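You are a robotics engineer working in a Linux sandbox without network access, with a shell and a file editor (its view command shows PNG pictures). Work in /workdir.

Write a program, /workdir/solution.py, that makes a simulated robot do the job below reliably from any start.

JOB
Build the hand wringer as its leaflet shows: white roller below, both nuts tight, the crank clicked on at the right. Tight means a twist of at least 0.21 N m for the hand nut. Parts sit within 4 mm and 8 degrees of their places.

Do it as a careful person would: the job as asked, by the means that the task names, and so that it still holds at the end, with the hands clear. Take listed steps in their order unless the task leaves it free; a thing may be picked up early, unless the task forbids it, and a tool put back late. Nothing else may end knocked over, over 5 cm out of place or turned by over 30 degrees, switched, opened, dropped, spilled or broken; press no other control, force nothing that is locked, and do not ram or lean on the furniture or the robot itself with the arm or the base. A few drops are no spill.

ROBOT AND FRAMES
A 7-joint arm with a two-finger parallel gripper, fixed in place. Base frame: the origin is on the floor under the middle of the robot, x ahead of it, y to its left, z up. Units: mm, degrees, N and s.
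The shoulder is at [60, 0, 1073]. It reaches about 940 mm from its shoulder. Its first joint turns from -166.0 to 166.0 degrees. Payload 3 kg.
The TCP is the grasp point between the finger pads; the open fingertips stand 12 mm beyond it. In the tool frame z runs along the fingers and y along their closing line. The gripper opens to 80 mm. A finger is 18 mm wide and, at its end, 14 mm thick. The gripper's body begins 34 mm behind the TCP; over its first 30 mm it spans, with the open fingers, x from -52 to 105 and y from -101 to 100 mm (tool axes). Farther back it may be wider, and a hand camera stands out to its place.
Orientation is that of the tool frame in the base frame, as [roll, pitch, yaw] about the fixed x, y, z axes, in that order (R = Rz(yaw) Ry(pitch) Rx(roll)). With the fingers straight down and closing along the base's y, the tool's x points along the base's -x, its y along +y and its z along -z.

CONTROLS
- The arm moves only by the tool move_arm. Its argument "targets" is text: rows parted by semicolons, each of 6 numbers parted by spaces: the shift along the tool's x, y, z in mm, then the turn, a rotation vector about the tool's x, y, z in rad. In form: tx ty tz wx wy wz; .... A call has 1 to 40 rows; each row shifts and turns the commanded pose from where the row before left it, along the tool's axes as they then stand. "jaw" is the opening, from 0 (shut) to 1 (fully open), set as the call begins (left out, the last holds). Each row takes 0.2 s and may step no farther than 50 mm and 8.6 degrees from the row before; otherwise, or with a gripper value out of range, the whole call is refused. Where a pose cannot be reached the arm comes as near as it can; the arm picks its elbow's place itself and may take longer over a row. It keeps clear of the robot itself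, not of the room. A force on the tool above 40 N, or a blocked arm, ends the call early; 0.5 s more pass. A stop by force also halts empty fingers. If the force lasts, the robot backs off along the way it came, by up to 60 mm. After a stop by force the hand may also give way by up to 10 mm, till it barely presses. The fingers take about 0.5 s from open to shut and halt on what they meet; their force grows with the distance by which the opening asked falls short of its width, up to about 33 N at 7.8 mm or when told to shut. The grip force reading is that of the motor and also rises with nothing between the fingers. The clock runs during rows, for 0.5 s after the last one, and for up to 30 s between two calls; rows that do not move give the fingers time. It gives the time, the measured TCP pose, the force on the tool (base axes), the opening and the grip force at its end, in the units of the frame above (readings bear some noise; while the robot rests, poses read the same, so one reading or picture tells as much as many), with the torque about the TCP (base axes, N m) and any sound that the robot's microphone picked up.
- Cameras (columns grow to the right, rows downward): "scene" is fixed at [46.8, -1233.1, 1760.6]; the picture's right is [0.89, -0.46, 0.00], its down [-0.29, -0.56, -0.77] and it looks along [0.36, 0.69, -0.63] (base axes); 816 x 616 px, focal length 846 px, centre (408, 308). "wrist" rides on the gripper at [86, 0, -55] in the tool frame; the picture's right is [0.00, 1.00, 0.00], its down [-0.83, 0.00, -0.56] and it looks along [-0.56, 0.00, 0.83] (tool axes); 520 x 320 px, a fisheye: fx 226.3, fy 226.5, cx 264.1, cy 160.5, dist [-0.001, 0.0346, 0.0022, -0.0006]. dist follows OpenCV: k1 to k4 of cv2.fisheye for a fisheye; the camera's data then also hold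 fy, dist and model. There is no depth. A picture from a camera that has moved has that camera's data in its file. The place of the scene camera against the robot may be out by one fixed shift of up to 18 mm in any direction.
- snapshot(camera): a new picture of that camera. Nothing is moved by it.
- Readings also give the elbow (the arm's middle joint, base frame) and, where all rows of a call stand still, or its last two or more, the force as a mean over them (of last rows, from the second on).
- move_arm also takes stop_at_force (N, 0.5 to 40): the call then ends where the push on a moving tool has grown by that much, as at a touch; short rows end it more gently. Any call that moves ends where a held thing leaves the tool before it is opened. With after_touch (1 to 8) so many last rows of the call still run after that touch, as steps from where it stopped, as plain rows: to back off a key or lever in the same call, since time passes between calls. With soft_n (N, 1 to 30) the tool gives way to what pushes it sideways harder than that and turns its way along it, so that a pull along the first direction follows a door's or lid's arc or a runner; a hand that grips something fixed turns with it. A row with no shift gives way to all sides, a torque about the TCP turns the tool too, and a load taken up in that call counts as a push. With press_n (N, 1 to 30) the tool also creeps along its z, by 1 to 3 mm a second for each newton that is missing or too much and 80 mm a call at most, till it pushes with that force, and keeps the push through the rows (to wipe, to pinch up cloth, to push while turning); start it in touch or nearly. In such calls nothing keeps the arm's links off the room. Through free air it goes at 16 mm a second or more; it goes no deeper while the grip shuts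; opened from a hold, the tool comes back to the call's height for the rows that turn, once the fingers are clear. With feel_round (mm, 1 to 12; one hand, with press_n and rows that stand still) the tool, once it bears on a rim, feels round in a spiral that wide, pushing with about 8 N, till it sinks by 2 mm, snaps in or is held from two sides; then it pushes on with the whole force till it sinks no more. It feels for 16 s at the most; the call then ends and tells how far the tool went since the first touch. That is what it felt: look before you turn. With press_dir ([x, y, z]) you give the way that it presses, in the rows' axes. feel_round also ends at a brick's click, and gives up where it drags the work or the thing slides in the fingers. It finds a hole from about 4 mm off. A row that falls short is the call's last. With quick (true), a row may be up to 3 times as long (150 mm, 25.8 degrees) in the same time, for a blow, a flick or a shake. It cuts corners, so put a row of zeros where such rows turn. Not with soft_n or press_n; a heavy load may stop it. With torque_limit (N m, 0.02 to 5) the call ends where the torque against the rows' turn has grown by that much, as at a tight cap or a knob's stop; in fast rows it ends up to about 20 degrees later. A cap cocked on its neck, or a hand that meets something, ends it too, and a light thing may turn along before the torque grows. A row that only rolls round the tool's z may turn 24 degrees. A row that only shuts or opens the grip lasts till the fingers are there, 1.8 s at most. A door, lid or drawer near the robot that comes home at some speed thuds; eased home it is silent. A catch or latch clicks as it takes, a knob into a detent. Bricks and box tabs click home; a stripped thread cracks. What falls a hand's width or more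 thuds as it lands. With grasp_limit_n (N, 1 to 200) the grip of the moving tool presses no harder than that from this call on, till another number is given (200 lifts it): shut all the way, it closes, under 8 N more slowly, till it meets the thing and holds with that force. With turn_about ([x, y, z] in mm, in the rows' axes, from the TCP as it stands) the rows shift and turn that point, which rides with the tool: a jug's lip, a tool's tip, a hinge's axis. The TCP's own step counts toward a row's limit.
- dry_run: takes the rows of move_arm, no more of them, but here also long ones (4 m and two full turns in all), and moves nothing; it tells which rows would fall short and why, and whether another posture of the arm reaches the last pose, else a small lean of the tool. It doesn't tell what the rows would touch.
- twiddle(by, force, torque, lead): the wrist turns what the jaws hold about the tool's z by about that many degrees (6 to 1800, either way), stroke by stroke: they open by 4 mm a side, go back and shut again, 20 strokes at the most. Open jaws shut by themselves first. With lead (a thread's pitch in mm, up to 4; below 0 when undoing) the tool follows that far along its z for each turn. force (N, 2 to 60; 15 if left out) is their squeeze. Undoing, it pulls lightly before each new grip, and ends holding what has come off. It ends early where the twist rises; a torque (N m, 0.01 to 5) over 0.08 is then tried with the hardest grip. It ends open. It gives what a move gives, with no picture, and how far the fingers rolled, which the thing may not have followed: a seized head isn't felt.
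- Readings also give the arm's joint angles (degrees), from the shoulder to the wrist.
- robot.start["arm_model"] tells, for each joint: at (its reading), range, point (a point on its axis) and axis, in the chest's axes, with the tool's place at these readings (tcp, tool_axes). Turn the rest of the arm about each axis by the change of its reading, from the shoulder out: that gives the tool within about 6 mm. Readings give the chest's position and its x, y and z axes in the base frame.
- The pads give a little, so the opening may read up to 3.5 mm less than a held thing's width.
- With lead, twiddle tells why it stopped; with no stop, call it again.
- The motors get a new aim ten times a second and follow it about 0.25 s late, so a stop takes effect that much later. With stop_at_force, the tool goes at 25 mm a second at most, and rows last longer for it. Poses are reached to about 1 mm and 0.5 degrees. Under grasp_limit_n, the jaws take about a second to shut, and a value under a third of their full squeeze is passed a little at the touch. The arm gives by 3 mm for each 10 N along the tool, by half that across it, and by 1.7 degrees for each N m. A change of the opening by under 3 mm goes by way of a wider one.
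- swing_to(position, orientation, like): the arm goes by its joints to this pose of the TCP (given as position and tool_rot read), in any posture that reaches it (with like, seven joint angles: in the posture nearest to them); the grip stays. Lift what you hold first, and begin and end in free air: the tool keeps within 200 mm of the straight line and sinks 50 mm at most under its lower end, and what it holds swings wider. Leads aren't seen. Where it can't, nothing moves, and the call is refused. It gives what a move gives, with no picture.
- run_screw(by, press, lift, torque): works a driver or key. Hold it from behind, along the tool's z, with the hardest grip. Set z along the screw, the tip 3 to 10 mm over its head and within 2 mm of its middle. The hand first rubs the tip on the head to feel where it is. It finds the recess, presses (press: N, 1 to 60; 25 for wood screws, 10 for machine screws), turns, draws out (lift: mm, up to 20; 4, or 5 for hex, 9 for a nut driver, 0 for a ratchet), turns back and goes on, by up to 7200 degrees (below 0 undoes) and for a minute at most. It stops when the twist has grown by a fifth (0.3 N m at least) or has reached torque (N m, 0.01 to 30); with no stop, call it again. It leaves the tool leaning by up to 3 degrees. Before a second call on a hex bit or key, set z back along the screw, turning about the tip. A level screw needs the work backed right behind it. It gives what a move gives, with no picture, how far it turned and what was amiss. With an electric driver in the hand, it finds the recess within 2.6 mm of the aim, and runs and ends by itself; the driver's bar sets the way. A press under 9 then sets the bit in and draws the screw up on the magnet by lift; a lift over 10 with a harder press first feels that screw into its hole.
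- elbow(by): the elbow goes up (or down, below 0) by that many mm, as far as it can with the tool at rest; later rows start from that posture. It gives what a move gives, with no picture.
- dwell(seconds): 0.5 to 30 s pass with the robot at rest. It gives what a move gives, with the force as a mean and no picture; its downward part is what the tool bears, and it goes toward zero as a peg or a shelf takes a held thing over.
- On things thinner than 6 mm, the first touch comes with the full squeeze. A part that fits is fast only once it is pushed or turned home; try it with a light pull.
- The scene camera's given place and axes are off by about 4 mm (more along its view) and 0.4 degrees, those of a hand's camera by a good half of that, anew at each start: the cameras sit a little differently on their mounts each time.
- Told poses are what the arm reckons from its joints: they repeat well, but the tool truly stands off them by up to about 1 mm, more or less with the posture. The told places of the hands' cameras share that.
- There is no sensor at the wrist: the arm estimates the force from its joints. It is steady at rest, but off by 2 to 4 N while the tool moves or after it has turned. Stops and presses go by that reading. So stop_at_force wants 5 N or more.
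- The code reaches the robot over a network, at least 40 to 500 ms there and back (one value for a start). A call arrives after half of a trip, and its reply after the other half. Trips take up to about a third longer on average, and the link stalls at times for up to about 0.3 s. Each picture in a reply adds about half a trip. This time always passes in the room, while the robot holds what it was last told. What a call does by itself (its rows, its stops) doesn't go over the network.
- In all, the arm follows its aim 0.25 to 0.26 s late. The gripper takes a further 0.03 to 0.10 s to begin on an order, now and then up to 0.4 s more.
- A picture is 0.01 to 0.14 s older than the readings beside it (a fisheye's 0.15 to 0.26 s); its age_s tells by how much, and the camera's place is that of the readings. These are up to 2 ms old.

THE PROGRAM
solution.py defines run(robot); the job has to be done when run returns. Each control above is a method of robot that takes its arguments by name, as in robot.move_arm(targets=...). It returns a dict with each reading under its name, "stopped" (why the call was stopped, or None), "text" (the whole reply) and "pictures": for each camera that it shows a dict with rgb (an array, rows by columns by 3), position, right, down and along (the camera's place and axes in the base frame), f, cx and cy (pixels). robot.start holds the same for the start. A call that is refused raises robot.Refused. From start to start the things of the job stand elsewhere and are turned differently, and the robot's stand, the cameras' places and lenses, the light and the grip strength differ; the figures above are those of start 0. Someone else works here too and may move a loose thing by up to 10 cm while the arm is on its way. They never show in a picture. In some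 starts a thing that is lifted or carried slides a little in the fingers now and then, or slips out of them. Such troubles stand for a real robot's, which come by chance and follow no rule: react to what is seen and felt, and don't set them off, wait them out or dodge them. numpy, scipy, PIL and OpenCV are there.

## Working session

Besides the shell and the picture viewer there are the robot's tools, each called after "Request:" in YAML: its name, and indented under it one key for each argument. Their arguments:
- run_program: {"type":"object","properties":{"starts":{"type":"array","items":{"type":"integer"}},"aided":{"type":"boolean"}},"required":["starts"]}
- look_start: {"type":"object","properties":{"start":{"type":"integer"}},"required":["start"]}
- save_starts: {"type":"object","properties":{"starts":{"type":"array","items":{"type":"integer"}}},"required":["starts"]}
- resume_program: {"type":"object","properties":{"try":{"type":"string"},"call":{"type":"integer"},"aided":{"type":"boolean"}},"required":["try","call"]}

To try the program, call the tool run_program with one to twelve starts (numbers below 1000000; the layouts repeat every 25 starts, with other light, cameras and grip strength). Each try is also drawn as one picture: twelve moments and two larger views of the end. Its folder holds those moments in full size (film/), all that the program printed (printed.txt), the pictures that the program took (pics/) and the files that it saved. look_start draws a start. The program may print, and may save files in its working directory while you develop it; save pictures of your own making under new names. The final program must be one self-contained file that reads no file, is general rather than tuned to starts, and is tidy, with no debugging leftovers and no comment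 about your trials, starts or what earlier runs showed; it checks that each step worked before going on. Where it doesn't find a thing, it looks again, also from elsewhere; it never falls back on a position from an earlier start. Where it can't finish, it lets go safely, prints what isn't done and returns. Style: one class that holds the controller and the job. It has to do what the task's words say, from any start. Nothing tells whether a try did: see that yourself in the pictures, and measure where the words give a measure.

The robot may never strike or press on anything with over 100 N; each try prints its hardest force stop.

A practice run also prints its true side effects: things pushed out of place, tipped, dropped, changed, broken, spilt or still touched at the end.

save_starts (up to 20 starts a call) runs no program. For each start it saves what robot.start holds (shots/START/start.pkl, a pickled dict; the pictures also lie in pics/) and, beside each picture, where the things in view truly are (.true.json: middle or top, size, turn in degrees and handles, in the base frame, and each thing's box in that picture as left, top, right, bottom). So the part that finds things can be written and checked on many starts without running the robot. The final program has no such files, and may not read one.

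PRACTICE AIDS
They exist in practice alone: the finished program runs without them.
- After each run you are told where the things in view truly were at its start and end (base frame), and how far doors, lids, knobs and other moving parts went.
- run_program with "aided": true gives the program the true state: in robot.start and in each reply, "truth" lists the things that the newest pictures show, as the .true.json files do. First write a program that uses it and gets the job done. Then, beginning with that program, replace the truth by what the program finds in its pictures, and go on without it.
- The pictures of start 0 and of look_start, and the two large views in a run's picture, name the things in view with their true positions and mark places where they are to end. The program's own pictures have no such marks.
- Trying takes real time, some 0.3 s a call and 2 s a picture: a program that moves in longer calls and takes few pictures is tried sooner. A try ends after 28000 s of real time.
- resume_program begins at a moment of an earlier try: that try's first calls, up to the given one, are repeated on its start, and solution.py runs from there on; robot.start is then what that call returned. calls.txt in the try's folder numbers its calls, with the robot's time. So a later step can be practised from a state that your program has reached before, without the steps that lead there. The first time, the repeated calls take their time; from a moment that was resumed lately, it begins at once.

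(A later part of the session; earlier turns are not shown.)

```bash
cd /workdir; ./lh 054_start515 . 180 | grep -v POSTURE | sed -n 66,150p
```

```text
   face [0.97 0.86]
collect drain pan 1 [0.48 0.47 0.03 0.38]
 #17 found drain pan [-290.3 17.3 -0.84 -0.03 -0.01 0.13] score 0.48 pics [15, 14]
   c58 t133 move_  [-290.7 28.6 137.5] F [2.33 3.33 -0.99] w 79.80  
   c61 t136 move_ jaw=0.93 [-290.7 28.6 137.7] F [1.55 3.68 -1.09] w 73.80  
   c62 t139 move_  [-289.8 17.1 61.1] F [-0.85 -1.42 0.80] w 73.80  
 #18 kept drain pan [-290.2 17.4 -0.77 -0.19 -0.11 0.24] score 0.42 pics [16, 17]
   face [0.86 0.91]
   last view 0.32 truth off [0.41 0.93 1.28]
plan 5.11 grip [0.00 -0.00 17.0 180.0 0.00 180.0] skew [0.00 0.00 0.00] open 74 direct True change 0.15 0.22
   c65 t144 move_ stop_at_force=10 [-290.6 17.4 16.2] F [-1.13 -0.28 -0.10] w 73.80  
   c66 t145 move_ jaw=0.00 [-290.6 17.3 16.2] F [-0.42 -0.43 1.00] w 55.70 g 27.20  
   c67 t147 move_  [-290.5 16.8 61.4] F [-0.49 -1.48 -1.80] w 55.70  
 #19 held drain pan [-290.0 17.0 44.3 -0.13 -0.27 0.03] score 0.31 pics [18]
   slide [0.24 -0.02 -0.00 0.03 -0.11 0.19] [0.31 0.31 0.18 0.11] truth off [0.40 0.55 -1.25]
   c69 t149 move_  [-290.1 15.8 230.2] F [-1.41 -0.85 0.10] w 55.70  
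   c70 t150 move_  [-179.9 -95.4 229.8] F [-0.57 -0.70 -1.80] w 55.70  
   c71 t152 move_  [0.37 -95.4 230.3] F [-1.91 -0.92 -0.40] w 55.70  
   c73 t155 move_  [-0.05 0.29 230.0] F [-0.85 -1.27 -0.50] w 55.70  
   c74 t156 move_  [0.01 0.71 198.1] F [-1.27 -0.57 -0.60] w 55.70  
   c76 t159 move_  [0.49 -0.25 48.5] F [-1.41 -0.14 -0.20] w 55.70  
 #20 held drain pan [0.85 -0.01 32.2 -0.11 -0.67 0.03] score 0.36 pics [19]
   slide [0.05 -0.01 -0.47 0.01 -0.49 -0.00] [0.36 0.36 0.23 0.14] truth off [-0.10 -0.60 -0.12]
 #21 frame frame [0.04 1.25 -0.08 0.00 -0.00 -0.05] score 0.35 L549 pics [19]
   c78 t160 move_  [-0.48 -0.43 39.7] F [-0.85 -0.28 -0.30] w 55.70  
== MARK lined call 78 cpu 121
   c79 t162 move_ stop_at_force=7 [0.01 0.09 30.1] F [0.57 -1.13 1.60] w 55.70  
offset [0.07 0.06 1.59]
offset [0.07 0.06 1.59]
offset [0.07 0.06 1.59]
 #22 held drain pan [0.34 0.27 13.8 -0.10 -0.06 -0.12] score 0.39 pics [20]
   slide [-0.03 -0.01 0.14 0.02 0.49 0.20] [0.39 0.39 0.23 0.27] truth off [0.25 0.03 -0.63]
   c81 t168 move_ press_n=8 feel_round=3 press_dir=[0.0, 0.001, 1.0] [-0.13 0.09 29.9] F [-1.27 -2.12 -0.80] w 55.70 {'stopped': 'stopped in row 10: it sank and bears again, or is 
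offset [-0.04 0.04 1.25]
   c82 t170 move_ jaw=0.82 [-0.13 0.09 29.9] F [-0.78 0.07 -0.70] w 65.70  
   c83 t170 move_  [-0.11 -0.27 65.6] F [-0.28 0.71 -1.00] w 65.70  
   c84 t172 move_ jaw=1.00 [-0.04 -0.20 65.9] F [-0.92 0.07 -0.60] w 79.70  
 #23 frame frame [-0.07 0.08 -0.10 0.00 0.00 -0.03] score 0.39 L695 pics [21]
 #24 built drain pan [-0.09 0.42 13.3 0.17 -0.51 0.08] score 0.31 pics [21]
  truth drain pan [0.15 0.23 23.9] 0 -45.00 [756.0, 776.0]
== MARK left lower block call 85 cpu 121
   c86 t174 move_  [0.23 -0.21 165.9] F [-0.28 -0.85 -1.20] w 79.70  
   c87 t175 move_  [0.62 0.29 229.8] F [0.56 0.29 -0.80] w 79.70  
   c88 t177 move_  [-246.8 119.9 230.8] F [-0.00 0.99 -0.40] w 79.70  
   c89 t179 move_  [-246.7 120.3 90.7] F [-1.06 -0.07 0.00] w 79.70  
   c92 t181 move_ jaw=0.54 [-247.6 119.2 90.9] F [1.06 -0.35 -0.70] w 42.70  
   c93 t183 move_  [-248.4 119.4 180.2] F [0.85 1.13 -0.70] w 42.70  
   c94 t186 move_  [-255.3 117.4 180.3] F [2.96 3.97 -2.39] w 42.70  
   c96 t190 move_  [-263.3 115.7 180.6] F [3.17 5.03 -2.79] w 42.70  
   c98 t193 move_  [-263.7 116.7 59.3] F [3.46 4.18 -1.09] w 42.70  
 #25 kept bearing block [-256.5 117.1 -12.7 -0.04 -0.00 95.3] score 0.46 pics [22, 23]
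   last view 0.45 truth off [0.41 -0.02 0.78]
plan 10.18 grip [-0.00 0.00 28.0 -180.0 -10.00 -90.0] skew [0.00 0.00 0.00] open 43 direct True change 0.75 0.11
   c101 t197 move_ stop_at_force=10 [-256.6 117.2 15.4] F [0.21 -0.21 1.20] w 42.70  
   c102 t198 move_ jaw=0.00 [-256.6 117.0 14.9] F [-0.35 -0.50 -0.20] w 24.70 g 27.10  
   c103 t200 move_  [-257.8 116.8 59.0] F [-0.64 -0.78 -1.20] w 24.70  
 #26 held bearing block [-258.2 116.7 31.8 0.58 0.11 95.0] score 0.45 pics [24]
   slide [-0.59 0.01 -0.00 -0.01 -0.82 0.02] [0.45 0.45 0.45 0.45] truth off [0.78 -0.20 -1.11]
   c105 t202 move_  [-258.4 116.7 229.8] F [-0.28 -0.99 -1.50] w 24.70  
   c106 t205 move_  [-126.2 9.27 237.0] F [-2.75 -3.05 1.60] w 24.70  
DROP left lower block [-126.3 9.86 209.2 0.17 0.13 1.68]
   c107 t207 move_ jaw=0.41 [-126.3 9.41 236.6] F [-2.89 -2.06 1.00] w 32.70  
== MARK dropped call 107 cpu 123
   c108 t208 move_ jaw=1.00 [-126.3 9.41 236.7] F [-2.47 -2.06 0.80] w 80.00  
 #27 frame frame [-0.18 -1.26 0.03 -0.00 -0.00 0.19] score 0.47 L1712 pics [25]
 #28 built bearing block [-124.6 -0.72 128.7 0.16 0.16 0.10] score 0.10 pics [25]
  truth bearing block [-125.4 1.32 174.9] 20 138.00 [892.0, 942.0]
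   c110 t210 move_  [-120.3 24.9 155.8] F [-2.97 -1.13 3.10] w 80.00  
 #29 frame frame [-0.03 0.31 0.09 -0.00 -0.00 -0.08] score 0.40 L3947 pics [25, 26]
 #30 built bearing block [-125.2 -0.16 154.0 0.22 0.02 -0.63] score 0.11 pics [25, 26]
  truth bearing block [-128.9 0.10 175.9] 20 134.00 [893.0, 943.0]
   c113 t214 move_  [-119.7 24.1 155.7] F [-2.90 0.20 3.70] w 80.00  
 #31 frame frame [0.02 -0.03 0.13 -0.01 -0.00 0.00] score 0.38 L6189 pics [25, 26, 27]
 #32 built bearing block [-125.6 -0.01 153.9 0.73 0.25 -0.91] score 0.12 pics [25, 26, 27]
  truth bearing block [-129.0 0.11 175.7] 20 134.00 [893.0, 943.0]
TROUBLE the left lower block is not seen in its place
   c116 t217 move_  [-116.5 16.9 167.2] F [-2.40 -4.11 1.79] w 80.00  
collect bearing block 1 [0.10]
   c119 t220 move_  [-116.6 16.9 230.7] F [-3.96 -3.68 0.79] w 80.00  
   c120 t223 move_  [-103.7 18.9 228.2] F [0.07 -2.19 -0.81] w 80.00  
   c122 t227 move_  [-93.9 17.4 229.9] F [0.00 -1.55 -0.50] w 80.00  
   c124 t230 move_  [-94.1 17.9 164.7] F [0.28 -0.14 -1.10] w 80.00  
collect bearing block 1 [0.11 0.08 0.00 0.00 0.06 0.08 0.02 0.04 0.06 0.00]
   c127 t236 move_  [-95.4 18.0 179.9] F [0.28 -0.84 -1.50] w 80.00  
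   c128 t237 move_  [-38.8 102.3 181.0] F [-1.06 -0.07 -0.70] w 80.00  
```

```bash
cd /workdir; cat dev/tile.py; cat dev/sn.py; cat lh
```

```text
import sys,cv2,numpy as np,glob
d=glob.glob(f'/workdir/runs/{sys.argv[1]}')[0]
ims=[cv2.imread(f'{d}/pics/{int(a):03d}_wrist.png') for a in sys.argv[2:]]
ims+=[0*ims[0]]*(len(ims)%2)
cv2.imwrite('/workdir/v/a.png',np.vstack([np.hstack(ims[i:i+2]) for i in range(0,len(ims),2)]))
import sys; sys.path.insert(0,'/workdir'); sys.path.insert(0,'/workdir/dev')
import solution as S
from solution import *
import pickle, glob, cam as C, warnings; warnings.simplefilter('ignore')
from off import overlay, show
S._D.log=sys.stdout
def seen(run):
    path=glob.glob(f'/workdir/runs/{run}*')[0] if not glob.glob(f'/workdir/runs/{run}') else f'/workdir/runs/{run}'
    D=Record(**pickle.load(open(path+'/seen.pkl','rb'))); D.path=path; D.cache={}
    def view(i):
        if i not in D.cache:
            p=D.pics[i]
            v=make_view(p['pic'],p['tool']@D.mount,p['tool'],p['width']) if p['tool'] is not None else make_view(p['pic'],p.get('eye',camera_pose(p['pic'])))
            if p['tool'] is not None:
                v.wood[1:]=D.wood[1:]; balance(v,D.board).wood[1:]=D.wood[1:]
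            else: balance(v,D.board)
            v.index=i; D.cache[i]=v
        return D.cache[i]
    D.view=view
    return D
def state(run,call):
    path=glob.glob(f'/workdir/runs/{run}*')[0] if not glob.glob(f'/workdir/runs/{run}') else f'/workdir/runs/{run}'
    w=S._D.w=Wringer.__new__(Wringer); vars(w).update(S._U(open(f'{path}/state_{call}.pkl','rb')).load()); return w
def tiles(ims,name,cols=4):
    h=max(i.shape[0] for i in ims); w=max(i.shape[1] for i in ims); rows=-(-len(ims)//cols)
    out=np.zeros((rows*h,min(cols,len(ims))*w,3),np.uint8)
    for k,i in enumerate(ims): out[k//cols*h:k//cols*h+i.shape[0],k%cols*w:k%cols*w+i.shape[1]]=i
    cv2.imwrite(f'/workdir/v/{name}.png',out[...,::-1])
if __name__=='__main__':
    D=seen(sys.argv[1]); ims=[]
    for a in sys.argv[2:]:
        if a[0]=='p': ims.append(D.pics[int(a[1:])]['pic']['rgb']); continue
        what,kind,T,idx=D.seen[int(a)]; k=S._KINDS[kind]
        for i in idx[-2:]: ims.append(overlay(D.view(i),[(k.body,T)],apply(T,k.middle),k.size.max()*1.25+35,300))
    tiles(ims,'sn',4 if ims[0].shape[1]<=320 else 2)
#!/bin/bash
sed -e "s/; the commanded pose[^'\"]*//; s/'s line, as far along as the tool got//; s/{'mean force': \[[^]]*\]}//; s/, 'stopped in row.*//; s/.'stops so far.*//; s/the force on the tool changed by as much as was asked/touch/" $(ls /workdir/runs/$1/log.txt 2>/dev/null || ls /workdir/runs/$1*/log.txt) | grep -v '^    [a-z ~^(]\|^  File' | grep -vE 'swing .* w [0-9.]+ *$' | grep -E "${2:-.}" | cut -c1-${3:-420}
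```

```bash
cd /workdir; ./lh 054_start515 . 180 | grep -v POSTURE | sed -n 150,260p | grep -v 'move_  \[' 
```

```text
collect bearing block 1 []
collect bearing block 1 [0.12 0.07 0.10 0.07 0.08 0.07]
collect bearing block 1 []
collect bearing block 1 [0.00 0.11 0.11 0.07 0.09 0.09 0.05 0.06]
collect bearing block 1 []
collect bearing block 1 [0.01 0.09]
collect bearing block 1 [0.12]
collect bearing block 1 [0.10 0.00 0.00 0.05]
collect bearing block 1 []
collect bearing block 1 [0.25 0.08 0.08 0.04 0.08 0.06]
 #33 found bearing block [-436.5 -23.5 20.2 85.9 38.7 -150.9] score 0.25 pics [38]
   c188 t355 move_ jaw=0.54 [-170.9 -216.3 98.4] F [-1.91 -3.75 1.69] w 43.00  
 #34 kept bearing block [-177.9 -241.6 -1.10 0.00 -0.02 132.3] score 0.47 pics [40, 41]
   last view 0.42 truth off [0.10 -0.42 0.04]
plan 8.71 grip [0.00 0.00 28.0 -180.0 10.00 -90.0] skew [0.00 0.00 0.00] open 43 direct True change 0.94 0.02
   c193 t367 move_ stop_at_force=10 [-177.4 -242.0 27.0] F [0.21 -0.35 -0.50] w 43.00  
   c194 t369 move_ jaw=0.00 [-177.5 -242.1 27.0] F [-0.00 0.14 -0.40] w 24.70 g 27.10  
 #35 held bearing block [-176.3 -241.5 43.6 0.38 0.00 132.3] score 0.46 pics [42]
   slide [-0.72 -0.04 0.27 -0.01 -0.51 -0.01] [0.46 0.46 0.46 0.30] truth off [0.25 0.43 -0.41]
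 #36 held bearing block [-124.6 0.08 171.1 -0.27 -0.05 -179.9] score 0.46 pics [43]
   slide [-0.38 0.05 -0.95 0.04 0.11 0.04] [0.46 0.46 0.46 0.32] truth off [0.04 -0.10 -0.36]
 #37 frame frame [0.34 0.31 0.10 -0.00 -0.00 -0.01] score 0.46 L1839 pics [43]
== MARK lined call 203 cpu 168
   c204 t381 move_ stop_at_force=7 [-125.2 0.39 159.6] F [-0.14 -1.70 1.30] w 24.70  
offset [-0.20 -0.57 88.4]
offset [-0.20 -0.57 88.4]
offset [-0.20 -0.57 88.4]
   c205 t383 move_ jaw=0.43 [-125.0 0.89 159.8] F [1.20 0.35 0.90] w 34.70  
   c207 t385 move_ jaw=1.00 [-124.9 0.69 213.7] F [0.71 0.28 -0.80] w 79.70  
 #38 frame frame [-0.04 -0.47 0.07 -0.00 -0.00 0.04] score 0.43 L2063 pics [44]
 #39 built bearing block [-124.7 -0.38 83.3 0.15 0.05 0.09] score 0.36 pics [44]
  truth bearing block [-125.1 0.50 105.6] 0 -45.00 [827.0, 868.0]
  truth bearing block [-125.1 0.60 64.6] 0 135.00 [787.0, 827.0]
 #40 frame frame [-0.14 0.30 0.01 -0.00 -0.00 -0.03] score 0.40 L4295 pics [44, 45]
 #41 built bearing block [-124.8 0.41 83.4 0.04 0.03 0.20] score 0.41 pics [44, 45]
  truth bearing block [-124.9 0.15 105.6] 0 -45.00 [827.0, 868.0]
  truth bearing block [-124.9 0.25 64.6] 0 135.00 [787.0, 827.0]
 #42 frame frame [-0.04 -0.00 -0.02 -0.01 -0.00 0.01] score 0.40 L6516 pics [44, 45, 46]
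 #43 built bearing block [-124.7 0.44 83.4 0.11 -0.02 0.22] score 0.44 pics [44, 45, 46]
  truth bearing block [-124.9 0.16 105.6] 0 -45.00 [827.0, 868.0]
  truth bearing block [-124.9 0.26 64.6] 0 135.00 [787.0, 827.0]
TROUBLE the left lower block is not seen in its place
collect bearing block 1 [0.00]
collect bearing block 1 [0.24 0.04 0.04 0.07 0.03 0.00 0.00]
 #44 found bearing block [-125.7 -15.3 29.8 90.0 -0.01 177.2] score 0.24 pics [47, 48]
 #45 kept bearing block [-126.4 -15.8 29.7 90.0 0.01 178.8] score 0.08 pics [49, 50]
```

```bash
cd /workdir; ./lh 054_start518 'built|DROP|TROUBLE|truth [a-z]+ [a-z]* ?\[|offset|MARK' 160 | grep -v 'truth off' | head -60
```

```text
== MARK drain pan call 38 cpu 89
DROP drain pan [-161.8 -93.0 214.2 -0.87 0.55 177.6]
== MARK dropped call 55 cpu 91
TROUBLE TEST drain pan
== MARK lined call 139 cpu 135
offset [-0.46 0.15 2.16]
offset [-0.46 0.15 2.16]
offset [-0.46 0.15 2.16]
offset [1.25 -0.44 1.25]
 #31 built drain pan [-1.12 -0.41 12.3 0.06 0.25 -0.00] score 0.36 pics [29]
  truth drain pan [-0.51 -0.82 23.7] 0 135.00 [756.0, 776.0]
== MARK left lower block call 146 cpu 135
== MARK lined call 167 cpu 137
offset [0.17 0.34 89.6]
offset [0.17 0.34 89.6]
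offset [0.17 0.34 89.6]
 #37 built bearing block [-125.2 0.24 44.0 -0.01 -0.05 -1.01] score 0.37 pics [34]
  truth bearing block [-125.4 0.28 64.9] 0 -45.00 [787.0, 827.0]
== MARK right lower block call 172 cpu 137
DROP right lower block [48.9 -79.0 196.1 0.10 -0.00 9.51]
== MARK dropped call 189 cpu 139
TROUBLE TEST right lower block
== MARK lined call 243 cpu 144
offset [-0.22 0.57 89.1]
offset [-0.22 0.57 89.1]
offset [-0.22 0.57 89.1]
 #50 built bearing block [124.8 -0.05 43.9 0.07 -0.09 -0.84] score 0.41 pics [48]
  truth bearing block [-125.3 0.57 64.9] 0 -45.00 [787.0, 827.0]
  truth bearing block [124.3 -0.31 64.7] 0 135.00 [787.0, 827.0]
== MARK white roller call 248 cpu 144
== MARK lined call 266 cpu 148
offset [-0.15 0.21 0.41]
offset [-0.15 0.21 0.41]
offset [-0.15 0.21 0.41]
 #57 built white roller [-0.23 -0.27 77.8 0.02 0.46 0.10] score 0.76 pics [54]
  truth drive roller [11.4 -0.00 77.8] 90 45.00 [797.0, 844.0]
== MARK left upper block call 272 cpu 149
DROP left upper block [-125.0 -0.08 198.9 -0.06 -0.05 -179.9]
== MARK dropped call 293 cpu 150
 #61 built bearing block [-124.8 0.15 143.1 -0.17 0.12 -0.18] score 0.14 pics [58]
  truth bearing block [-124.8 4.98 168.8] 24 135.00 [885.0, 937.0]
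  truth bearing block [-125.6 0.07 64.8] 0 -45.00 [787.0, 827.0]
  truth bearing block [124.7 -0.22 64.7] 0 135.00 [787.0, 827.0]
 #63 built bearing block [-124.9 -0.34 142.1 -0.19 0.10 -0.41] score 0.10 pics [58, 59]
  truth bearing block [-124.9 5.26 168.8] 24 135.00 [885.0, 937.0]
  truth bearing block [-125.7 0.35 64.8] 0 -45.00 [787.0, 827.0]
  truth bearing block [124.6 -0.09 64.6] 0 135.00 [787.0, 827.0]
 #65 built bearing block [-124.8 -0.15 142.4 -0.15 0.05 -0.10] score 0.08 pics [58, 59, 60]
  truth bearing block [-125.0 5.19 168.7] 24 135.00 [885.0, 937.0]
  truth bearing block [-125.8 0.28 64.7] 0 -45.00 [787.0, 827.0]
  truth bearing block [124.5 -0.01 64.6] 0 135.00 [787.0, 827.0]
TROUBLE the left upper block is not seen in its place
== MARK lined call 358 cpu 168
offset [0.13 -0.01 47.7]
offset [0.13 -0.01 47.7]
offset [0.13 -0.01 47.7]
 #71 built bearing block [-124.8 -0.41 125.3 0.22 0.03 0.18] score 0.39 pics [71]
  truth bearing block [-124.9 -0.74 105.8] 0 135.00 [827.0, 868.0]
  truth bearing block [-125.6 -0.02 64.8] 0 -45.00 [787.0, 827.0]
  truth bearing block [-124.9 -0.75 145.8] 0 135.00 [868.0, 908.0]
```

```bash
cd /workdir/dev; export OMP_NUM_THREADS=1 OPENBLAS_NUM_THREADS=1; python sn.py 054_start515 p25 p26 p27 p43; cat ../src/g_grip.py
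```

```text
    # ------------------------------------------------------------ choosing a grip

    def strain(self, tools, before, opening, without):
        """The cost of going straight from the poses `before` to the tool poses; infinite where it cannot be done."""
        cost = np.full(len(tools), np.inf)
        floor = separation(moved(tools, hand_crates(opening)), moved(self.board, BOARD.crates[:2]))
        i = np.flatnonzero((floor > 0.4) & np.isfinite(slant(tools)))
        if len(i):
            joints, spare = postures(self.arm, tools[i])
            i, joints, spare = i[spare > 3], joints[spare > 3], spare[spare > 3]
        if len(i):
            earlier, miss = solve(self.arm, before[i], joints)
            spare = np.minimum(spare, np.where(miss < 0.5, leeway(self.arm, earlier), 0))
            room = np.min([self.clearance(T, opening, without=without, joints=q, floor=False)
                           for T, q in ((tools[i], joints), ((tools[i] + before[i]) / 2, None), (before[i], earlier))], 0)
            cost[i] = np.where((spare > 3) & (room > 0.8), 5 * np.maximum(0, 7 - room) + 1.5 * np.maximum(0, 15 - spare)
                               + np.maximum(0, 15 - joints[:, 5]).clip(0, 30), np.inf)
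        return cost

    def handiness(self, part, places, holds):
        """Roughly what the best of these grips would cost if the part lay at each of the places."""
        tools = (shift(z=4) @ np.array(places)[:, None] @ [grip.tool for grip in holds]).reshape(-1, 4, 4)
        cost = slant(tools) + self.strain(tools, tools @ shift(z=-HOVER), min(80, holds[0].width + 18), part)
        return (cost.reshape(len(places), -1) + [grip.cost for grip in holds]).min(1)

    def ways_to_turn(self, part, places):
        """For each place of a flat part that lies on its face, the cost and the tool poses of turning it over there:
        the hand lifts one end till the part hangs, and trails it down to where the other end was."""
        length, _, thick = part.kind.size
        reach, end = length - 27, length / 2 - 27
        arc = [shift(end), shift(end, 0, reach + 20), shift(end, 0, reach + 20) @ turn(EY, -30)]
        arc += [shift(end) @ turn(EY, -a) @ shift(z=reach + 3) @ turn(EY, a - np.interp(a, (0, 40, 90), (30, 55, 0)))
                for a in range(20, 91, 10)]
        ways = np.array(places)[:, None, None] @ [shift(z=min(thick - 13.5, 3)) @ OVER @ half @ arc @ aimed(-EZ, s * EX)
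                                                  for half in HALF_TURNS for s in SIDES]
        tools = ways.reshape(-1, 4, 4)
        costs = self.strain(tools, tools @ shift(z=-20), 80, part).reshape(ways.shape[:3]).max(2)
        costs[ground(apply(inv(self.board), ways[:, :, 0, :3, 3])) != 0] = np.inf
        return costs.min(1), ways[np.arange(len(ways)), costs.argmin(1)]

    def ways_to_grip(self, part, fitting):
        """Grips on a lying part, raised till the fingers clear the ground. Those that only move it may be askew."""
        skews = [(UPRIGHT, 0)]
        if not fitting:
            skews += [(turn(EX, a), 2.5 * abs(a)) for a in (-8, 8, -16, 16)]
            skews += [(turn(EZ, a), 1.5 * abs(a)) for a in (-10, 10, -20, 20) if part.kind in (BLOCK, PAD)]
        options = []
        for grip in part.kind.grips:
            square = part.pose @ grip.tool
            if square[2, 2] < -0.45 and abs(square[2, 1]) < 0.62 and (grip.fitting or not fitting):
                options += [Record(tool=square @ skew, skew=skew, width=grip.width, opening=min(80, grip.width + play),
                                   cost=grip.cost + extra + 12 * (play < 10)) for skew, extra in skews for play in (18, 8)]
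        tips = np.array(list(itertools.product((-9, 9), (-14, -0.01, 0.01, 14), (12,))))
        pad, crates, usable = np.mgrid[-6:7:4, 0:1, -4:11:1.5].reshape(3, -1).T, part.kind.crates, []
        for option in options:
            sweep = np.concatenate([tips + np.sign(tips) * (0, width / 2, 0) for width in (option.width, option.opening)])
            sweep = apply(inv(self.board) @ option.tool, sweep)
            lift = max(0.0, (ground(sweep) + 1.3 - sweep[:, 2]).max())
            option.tool = option.tool @ pose(lift * option.tool[2, :3] * (1, 0, 1) / (1 - option.tool[2, 1] ** 2))
            within = inv(part.pose) @ option.tool
            touches = apply(within, pad + np.outer(SIDES, EY)[:, None] * (option.width / 2 - 2.5))
            local = np.einsum("sncj,cjk->snck", touches[:, :, None] - crates[:, :, 3], crates[:, :, :3])
            bearing = (np.abs(local) < crates[:, :, 4]).all(3).any(2).mean(1).min()
            if lift < 9 and bearing > 0.22:
                option.hold = within @ option.skew.T
                option.cost += lift + 100 * max(0, 0.5 - bearing) + slant(option.tool)
                option.cost += 40 * sum(max(gap(option.tool, failed)) < 15 for failed in self.failed_grips)
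                usable.append(option)
        return sorted(usable, key=lambda option: option.cost)

    def choose_grip(self, part, options, ends, back):
        """The best grip that both takes the part where it lies and leaves it at one of the ends (pose, cost).
        back: the shift from an end to where the last straight stretch begins."""
        extra = np.array([cost for _, cost in ends for _ in part.kind.alike])
        ends = np.array([end @ same for end, _ in ends for same in part.kind.alike])
        best, known = Record(cost=np.inf), {}
        for first in range(0, len(options) if len(ends) else 0, 50):
            batch = [option for option in options[first:first + 50] if option.cost + extra.min() < best.cost - 10]
            fresh = [option for option in batch if not hasattr(option, "strain")]
            for opening in {option.opening for option in fresh}:
                some = [option for option in fresh if option.opening == opening]
                tools = np.array([option.tool for option in some])
                for option, strain in zip(some, self.strain(tools, tools @ shift(z=-HOVER), opening, part)):
                    option.strain = strain
            for option in sorted(batch, key=lambda option: option.cost + option.strain):
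                tools = ends @ option.hold
                costs = option.cost + option.strain + extra + slant(tools) + 2 - 2 * tools[:, :3, 0] @ option.tool[:3, 0]
                tried = [e for e in np.argsort(costs) if costs[e] < best.cost - 5]
                keys = {e: (option.width, *np.round(tools[e, :3] * (50, 50, 50, 1) + 0.01).ravel()) for e in tried}
                new = dict(itertools.islice({key: tools[e] for e, key in keys.items() if key not in known}.items(), 150))
                if new:
                    poses = np.array(list(new.values()))
                    known.update(zip(new, self.strain(poses, pose(back) @ poses, option.width + 10, part)))
                for e, key in keys.items():
                    if costs[e] + known.get(key, np.inf) < best.cost:
                        best = Record(**{**vars(option), "cost": costs[e] + known[key], "end": ends[e], "direct": False})
        return best if best.cost < np.inf else None

    def next_step(self, sort):
        return next(step for step in LEAFLET if step.kind is sort and step.name not in self.built)

    def seats(self, step):
        """The poses at which the step's part may be let go, each with a cost, and the way back from them."""
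        seat, rolls = self.frame @ step.seat, range(-70, 71, 10) if step.kind is CRANK else (0,)
        return ([(seat @ shift(z=step.slack) @ turn(EZ, roll), 0.3 * abs(roll) + 20 * bool(roll)) for roll in rolls],
                seat[:3, 2] * (step.entry - step.slack + 12))

    def fitting_grips(self, part):
        """The few best grips for building a part in, wherever it comes from."""
        holds = [grip for grip in part.kind.grips if grip.fitting and grip.tool[2, 2] < -0.6][:60]
        ends, back = self.seats(self.next_step(part.kind))
        ends = np.array([end @ same for end, _ in ends for same in part.kind.alike[::1 + len(part.kind.alike) // 7]])
        tools = (ends[:, None] @ [grip.tool for grip in holds]).reshape(-1, 4, 4)
        cost = (slant(tools) + self.strain(tools, pose(back) @ tools, holds[0].width + 10, part)).reshape(len(ends), -1)
        holds = [Record(tool=grip.tool, width=grip.width, cost=grip.cost + best) for grip, best in zip(holds, cost.min(0))]
        return sorted(holds, key=lambda grip: grip.cost)[:4]

    def plan_direct(self, part):
        plan = self.choose_grip(part, self.ways_to_grip(part, True), *self.seats(self.next_step(part.kind)))
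        if plan:
            plan.direct = True
        return plan

    def plan_aside(self, part, options=None):
        """Takes a part to a free place on the board from where it is easy to build in, or at least to a better lie."""
        sort, options, fixed = part.kind, options or self.ways_to_grip(part, False), self.obstacles(part, floor=False)
        spots = np.array([self.board @ shift(*spot) for spot in np.mgrid[-400:401:40, -80:121:40].reshape(2, -1).T])
        poles = moved(spots, [crate(-1, 1, -1, 1, 0, 150)])
        room = separation(poles, fixed, 80) + 0.5 * separation(poles, moved(self.frame, FRAME.crates), 150)
        reach = np.linalg.norm((spots[:, :3, 3] - self.arm.points[1])[:, :2], axis=1)
        way = np.linalg.norm(spots[:, :3, 3] - part.pose[:3, 3], axis=1)
        spots = spots[np.argsort(0.3 * np.maximum(0, np.abs(reach - 560) - 80) + 0.07 * way - room)]
        leans = [(UPRIGHT, 0)]
        if abs(part.pose[2, 2]) < 0.6 or part.pose[2, 2] < 0 and sort is not BUFFER:
            leans += [(turn(axis, a), abs(a)) for axis in (EX, EY) for a in (-20, -10, 10, 20)]
        standing = lambda spot, T: spot @ shift(z=-apply(T, sort.body.corners)[:, 2].min()) @ T
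        holds = self.fitting_grips(part)
        for rest, some in itertools.product(sort.rests, (spots[:2], spots[2:8], spots[8:40:4])):
            places = [spot @ turn(EZ, yaw) for spot in some for yaw in range(0, 360, 30)]
            lying = np.array([standing(place, rest) for place in places])
            space = separation(moved(lying, sort.crates), fixed)
            costs = np.where(space > 12, 30 - space, np.inf)
            if rest is OVER and sort.face:
                costs += self.ways_to_turn(part, lying)[0]
            else:
                costs += self.handiness(part, lying, holds) if rest is UPRIGHT else 100
            plan = self.choose_grip(part, options, [(standing(place, lean @ rest), cost + extra) for lean, extra in leans
                                                    for place, cost in zip(places, costs) if cost < np.inf], 40 * EZ)
            if plan or all(getattr(option, "strain", 0) == np.inf for option in options):
                return plan
        return None

    def plan(self, part, detour):
        """How to take a part: straight to its seat, or to a handy place first, which counts `detour` more."""
        direct = self.plan_direct(part) if detour else None
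        aside = None if direct and direct.cost < detour + 10 else self.plan_aside(part)
        return direct if direct and (not aside or direct.cost < aside.cost + detour) else aside

    def plan_drag(self, part):
        """A shift, not yet tried from there, after which the part can be gripped; and a tool pose that presses on it."""
        sort, on_board = part.kind, inv(self.board) @ part.pose
        up = np.abs(on_board[2, :3]).argmax()
        tilt = np.cross(on_board[:3, up] * np.sign(on_board[2, up]), EZ)
        flat = pose(on_board[:3, 3], Rotation.from_rotvec(tilt).as_matrix() @ on_board[:3, :3])
        shifts = [turn(EZ, a)[:3, 0] * length for a in range(0, 360, 20) for length in (25, 45, 70, 100, 140)]
        ends = []
        for way in shifts:
            points = apply(pose(way) @ flat, sort.sketch.points)
            ends.append(self.board @ shift(z=ground(points).max() - points[:, 2].min()) @ pose(way) @ flat)
        fixed = self.obstacles(part, floor=False)
        if apply(on_board, sort.sketch.points)[:, 2].min() < -6 and np.linalg.norm(tilt) < 0.025:
            fixed = np.concatenate([fixed, moved(self.board, BOARD.crates[1:2])])
        shifts, ends = np.array(shifts) @ self.board[:3, :3].T, np.array(ends)
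        room = np.array([separation(moved([pose(share * way) @ part.pose for way in shifts], sort.crates), fixed)
                         for share in np.linspace(0, 1, 6)])
        holds = sorted((grip for grip in sort.grips if (flat @ grip.tool)[2, 2] < -0.99), key=lambda grip: grip.cost)[:6]
        reach = np.linalg.norm((ends[:, :3, 3] - self.arm.points[1])[:, :2], axis=1)
        cost = 0.15 * np.linalg.norm(shifts, axis=1) + 0.5 * np.maximum(0, reach - 730) + 0.5 * (30 - room[-1])
        cost += np.minimum(self.handiness(part, ends, holds), 150) if holds else 0
        cost[(room.min(0) < min(room[0, 0] - 0.5, 8)) | (apply(inv(self.board), ends[:, :3, 3])[:, 1] < -150)] = np.inf
        for start, way in self.drags:
            if np.linalg.norm(start - apply(part.pose, sort.middle)) < 20:
                cost[unit(shifts) @ unit(way) > 0.6] = np.inf

        tools, effort = [], []
        for x in (0, -40, 40, -75, 75) if sort.long else (0,):
            plumb = apply(part.pose, sort.spot + x * EX) + np.outer(np.arange(60, -30, -0.5), EZ)
            top = plumb[inside(sort.body, apply(inv(part.pose), plumb + 7 * part.pose[:3, 1])).argmax()]
            for yaw, pitch in itertools.product(range(0, 360, 20), (0, -15, 15, -30, 30, -45, 45)):
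                T = turn(EZ, yaw) @ aimed(-EZ, EX) @ turn(EY, pitch)
                tools.append(pose(top - apply(T, (8 * np.sign(-pitch), 0, 12))) @ T)
                effort.append(0.2 * abs(x))
        tools = np.array(tools)
        pressing = lambda way: self.strain(pose(way + 4 * EZ) @ tools, pose(way + 40 * EZ) @ tools, 0, part)
        effort += slant(tools) + pressing(0 * EZ)
        for k in np.argsort(cost)[:5]:
            total = cost[k] + effort + pressing(shifts[k] / 2) + pressing(shifts[k])
            if total.min() < np.inf:
                return shifts[k], tools[total.argmin()]
        return None

    # ------------------------------------------------------------ handling

    def drag(self, part):
        """Presses the shut fingers on a part that cannot be gripped where it lies, and slides it along."""
        plan = self.plan_drag(part)
        if not plan:
            raise Trouble(f"the {part.kind.name} cannot be got at where it lies")
        way, tool = plan
        LOG("drag", part.kind.name, way @ self.frame[:3, :3], inv(self.frame) @ tool)  # DEV
        self.move(rest=1, opening=0)
        self.travel(shift(z=35) @ tool)
        self.move(shift(z=-5) @ tool, stop_at_force=6, speed=15)
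        self.forget(part)
        self.drags.append((apply(part.pose, part.kind.middle), way))
        self.hint(part.kind, part.pose[:3, 3] + way)
        self.move(pose(way) @ self.aim, speed=20, press_n=10, press_dir=self.in_tool(-EZ), stop_at_force=20)
        self.move(shift(z=40) @ self.aim)
        self.move(rest=1, opening=80)

    def turn_over(self, part):
        """Turns a flat part over in a grip so light that it swings. False if there is no room for that where it lies."""
        on_board = inv(self.board) @ part.pose
        flat = shift(*on_board[:2, 3], part.kind.size[2]) @ turn(EZ, heading(on_board[:3, 0])) @ OVER
        (cost,), ((first, *others),) = self.ways_to_turn(part, [self.board @ flat])
        LOG("turn over", part.kind.name, cost)  # DEV
        if cost == np.inf:
            return False
        self.move(rest=1, opening=80)
        self.travel(first @ shift(z=-HOVER))
        MARK("turning")  # DEV
        self.reach_for(part, first)
        self.forget(part)
        self.move(rest=10, opening=0, grasp_limit_n=2.5 if part.kind is PAN else 7)
        for tool in others:
            if abs(self.width - part.kind.size[1]) > 3 or self.move(tool, speed=40):
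                break
        self.move(rest=3, opening=80, grasp_limit_n=200)
        self.move(self.aim @ shift(z=-100))
        return True

    def close_in(self, part, detour):
        """Brings the open hand over a part, seen closely from two sides. Gives the plan for it, or None to begin anew."""
        middle, plan = apply(part.pose, part.kind.middle), self.plan(part, detour)
        distance = 150 + 0.3 * part.kind.size[0]
        change = lambda: gap(plan.tool, part.pose @ plan.hold @ plan.skew)
        if self.width < 78:
            self.move(rest=1, opening=80)
        views = [self.look_at(middle, distance, unlike=plan and heading(-plan.tool[:3, 0]), lean=12)]
        self.review(views[0], middle)
        for _ in range(4):
            if not self.is_loose(part):
                break
            if not plan or change()[0] > 3 or change()[1] > 5:
                plan = self.plan(part, detour)
            slides_well = part.kind.long and not part.kind.rolls and abs(part.pose[2, 2]) > 0.97
            if plan and not (plan.cost > 110 and slides_well and self.plan_drag(part)):
                self.move(rest=1, opening=plan.opening)
                self.failed_grips.append(plan.tool)
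                self.travel(plan.tool @ shift(z=-HOVER))
                self.failed_grips.pop()
                views.append(self.look())
            elif len(views) > 1:
                return self.drag(part)
            else:
                plan = None
                views.append(self.look_at(middle, distance, unlike=heading(-views[0].tool[:3, 0]), lean=12))
            borne_out = self.read_anew(part, views)
            self.review(views[-1], middle, part if borne_out else None)
            LOG("plan", *((plan.cost, "grip", plan.hold, "skew", untwist(plan.skew)[3:] * 57.3, "open", plan.opening, "direct", plan.direct, "change", *change()) if plan else (None,)))  # DEV
            if borne_out and part.kind.face and part.pose[2, 2] < -0.98 and self.turn_over(part):
                return None
            if plan and self.is_loose(part) and change()[0] < 4 and change()[1] < 6:
                if self.clearance(part.pose @ plan.hold @ plan.skew, plan.opening, without=part, floor=False)[0] > 0:
                    return plan
                plan = None
        return None

    def reach_for(self, part, target):
        if self.move(target, stop_at_force=10, speed=50) and gap(self.tool, target)[0] > 3:
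            self.move(self.tool @ shift(z=-HOVER))
            raise Trouble(f"the fingers met something on their way to the {part.kind.name}")

    def pick_up(self, part, plan):
        target = part.pose @ plan.hold @ plan.skew
        self.failed_grips.append(target)
        self.reach_for(part, target)
        self.move(rest=3, opening=0)
        self.forget(part)
        if not -4.5 < self.width - plan.width < (1.5 if plan.skew is UPRIGHT else 8):
            self.move(rest=2, opening=plan.opening)
            self.move(self.aim @ shift(z=-HOVER))
            raise Trouble(f"the fingers did not close square on the {part.kind.name}")
        x, _, z, _, pitch, _ = untwist(plan.skew @ inv(self.tool) @ target @ plan.skew.T)
        as_it_lay = inv(self.tool) @ part.pose
        self.held = Record(kind=part.kind, width=self.width, origin=part.pose,
                           in_hand=twist([x, 0, z, 0, pitch, 0]) @ inv(plan.hold))
        self.move(shift(z=35) @ self.aim @ shift(z=-10), speed=100)
        self.failed_grips.pop()
        self.check_hold(self.look(), [] if plan.skew is UPRIGHT else [as_it_lay, between(as_it_lay, self.held.in_hand, 0.5)])

    def check_hold(self, view, others=()):
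        """Reads from a view how the held part sits between the fingers: it may have slid or tipped there.
        A slide across the fingers or along the line of sight takes better evidence."""
        held, sort = self.held, self.held.kind
        T = self.tool @ held.in_hand
        along = T[:3, 0] if sort.long else self.tool[:3, 0]
        pivot = aimed(np.cross(along, self.tool[:3, 1]), along, apply(self.tool, 5 * EZ))
        slides = np.mgrid[(slice(0, 1) if sort.long else slice(-9, 10, 1.5), slice(0, 1), slice(-6, 13, 1.5))]
        slides, guesses = slides.reshape(3, -1).T @ pivot[:3, :3].T, []
        ray = unit(pivot[:3, 3] - view.eye[:3, 3])
        odds = lambda slide: 1 / (1 + (slide @ ray / 20) ** 2 + (slide @ self.tool[:3, 0] / 8) ** 2)
        for pitch in range(-35, 36, 5):
            tipped = pivot @ turn(EY, pitch) @ inv(pivot) @ T
            scores = likeness(sort, tipped, [view], slides, rough=True) * odds(slides) ** 0.5
            guesses.append((scores.max(), pose(slides[scores.argmax()]) @ tipped))
        guesses = [guess for _, guess in sorted(guesses, key=lambda guess: -guess[0])[:3]]
        readings = [fit(sort.body, guess, [view], (2, 0.2, 1.5, 0.3, 3, 0.3), (5, 3, 2, 1.5), about=pivot)
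                    for guess in [T, *guesses, *(self.tool @ other for other in others)]]
        scores = np.array([rating(sort, reading, [view]) * odds((reading @ inv(T) @ pivot - pivot)[:3, 3])
                           for reading in readings])
        best = scores.argmax() if scores.max() > 1.15 * scores[0] + 0.02 else 0
        held.score = scores[best]  # DEV
        SEEN("held", held, [view], readings[best])  # DEV
        LOG("   slide", inv(self.tool) @ readings[best] @ inv(held.in_hand), scores, "truth off", OFF(sort, readings[best], self.tool))  # DEV
        held.in_hand = inv(self.tool) @ readings[best]

    def let_go(self, away=None):
        """Opens the fingers and draws the hand back. Gives the pose at which the part was left."""
        held, self.held = self.held, None
        left = self.tool @ held.in_hand
        self.move(rest=3, opening=held.width + 10)
        self.move(self.aim @ shift(z=-HOVER) if away is None else pose(away) @ self.aim, speed=120)
        return left

    def present_hold(self):
        return [Record(tool=self.tool, hold=inv(self.held.in_hand), width=self.held.width, cost=0.0, strain=0.0)]

    def set_down(self, place):
        """Puts the held part down at the place or, where its hold does not allow that, at another."""
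        sort, part = self.held.kind, Record(kind=self.held.kind, pose=place)
        tool = shift(z=3) @ place @ inv(self.held.in_hand)
        if self.strain(tool[None], shift(z=40) @ tool[None], self.held.width + 6, None)[0] == np.inf:
            plan = self.plan_aside(part, self.present_hold())
            hanging = aimed(-EZ, self.tool[:3, 0]) @ self.held.in_hand
            place = plan.end if plan else pose(apply(place, sort.middle) - apply(hanging, sort.middle)) @ hanging
            LOG("other place", plan and plan.cost, inv(self.frame) @ place)  # DEV
        self.travel(shift(z=40) @ place @ inv(self.held.in_hand))
        view = self.look()
        self.check_hold(view)
        self.review(view, place[:3, 3])
        tool = place @ inv(self.held.in_hand)
        self.move(shift(z=30) @ tool)
        self.move(shift(z=-0.5) @ tool, stop_at_force=7, speed=20)
        self.hint(sort, self.let_go()[:3, 3], 170)

    def fetch(self, step):
        """Ends with a part for the step in the hand, held so that it can be built in."""
        seat, detour = apply(self.frame, step.seat[:3, 3]), 45
        for _ in range(12):
            part = min(self.lying(step.kind), key=lambda other: np.linalg.norm(other.pose[:3, 3] - seat) / 2
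                       + np.linalg.norm(other.pose[:3, 3] - self.tool[:3, 3]) - 400 * abs(other.pose[2, 2]))
            plan = self.close_in(part, detour)
            if plan:
                self.pick_up(part, plan)
                if plan.direct:
                    return
                self.set_down(plan.end)
                detour += 100
        raise Trouble(f"the {step.kind.name} could not be picked up the right way")

    def make_room(self, step):
        """Moves away the parts that would be hard to get at once this step's part is in."""
        future = Record(kind=step.kind, pose=self.frame @ step.seat)
        for part in list(self.loose):
            near = (np.abs(apply(inv(self.frame), part.pose[:3, 3])[:2]) < (270, 130)).all()
            if not near or part.kind.long or not self.is_loose(part):
                continue
            now = self.plan_aside(part)
            self.loose.append(future)
            later = self.plan_aside(part)
            self.loose.pop()
            LOG("room", part.kind.name, now and now.cost, later and later.cost)  # DEV
            if now and (not later or later.cost > now.cost + 30):
                plan = self.close_in(part, None)
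                if plan:
                    self.pick_up(part, plan)
                    self.set_down(plan.end)
                self.follow_hint(part.kind)
```

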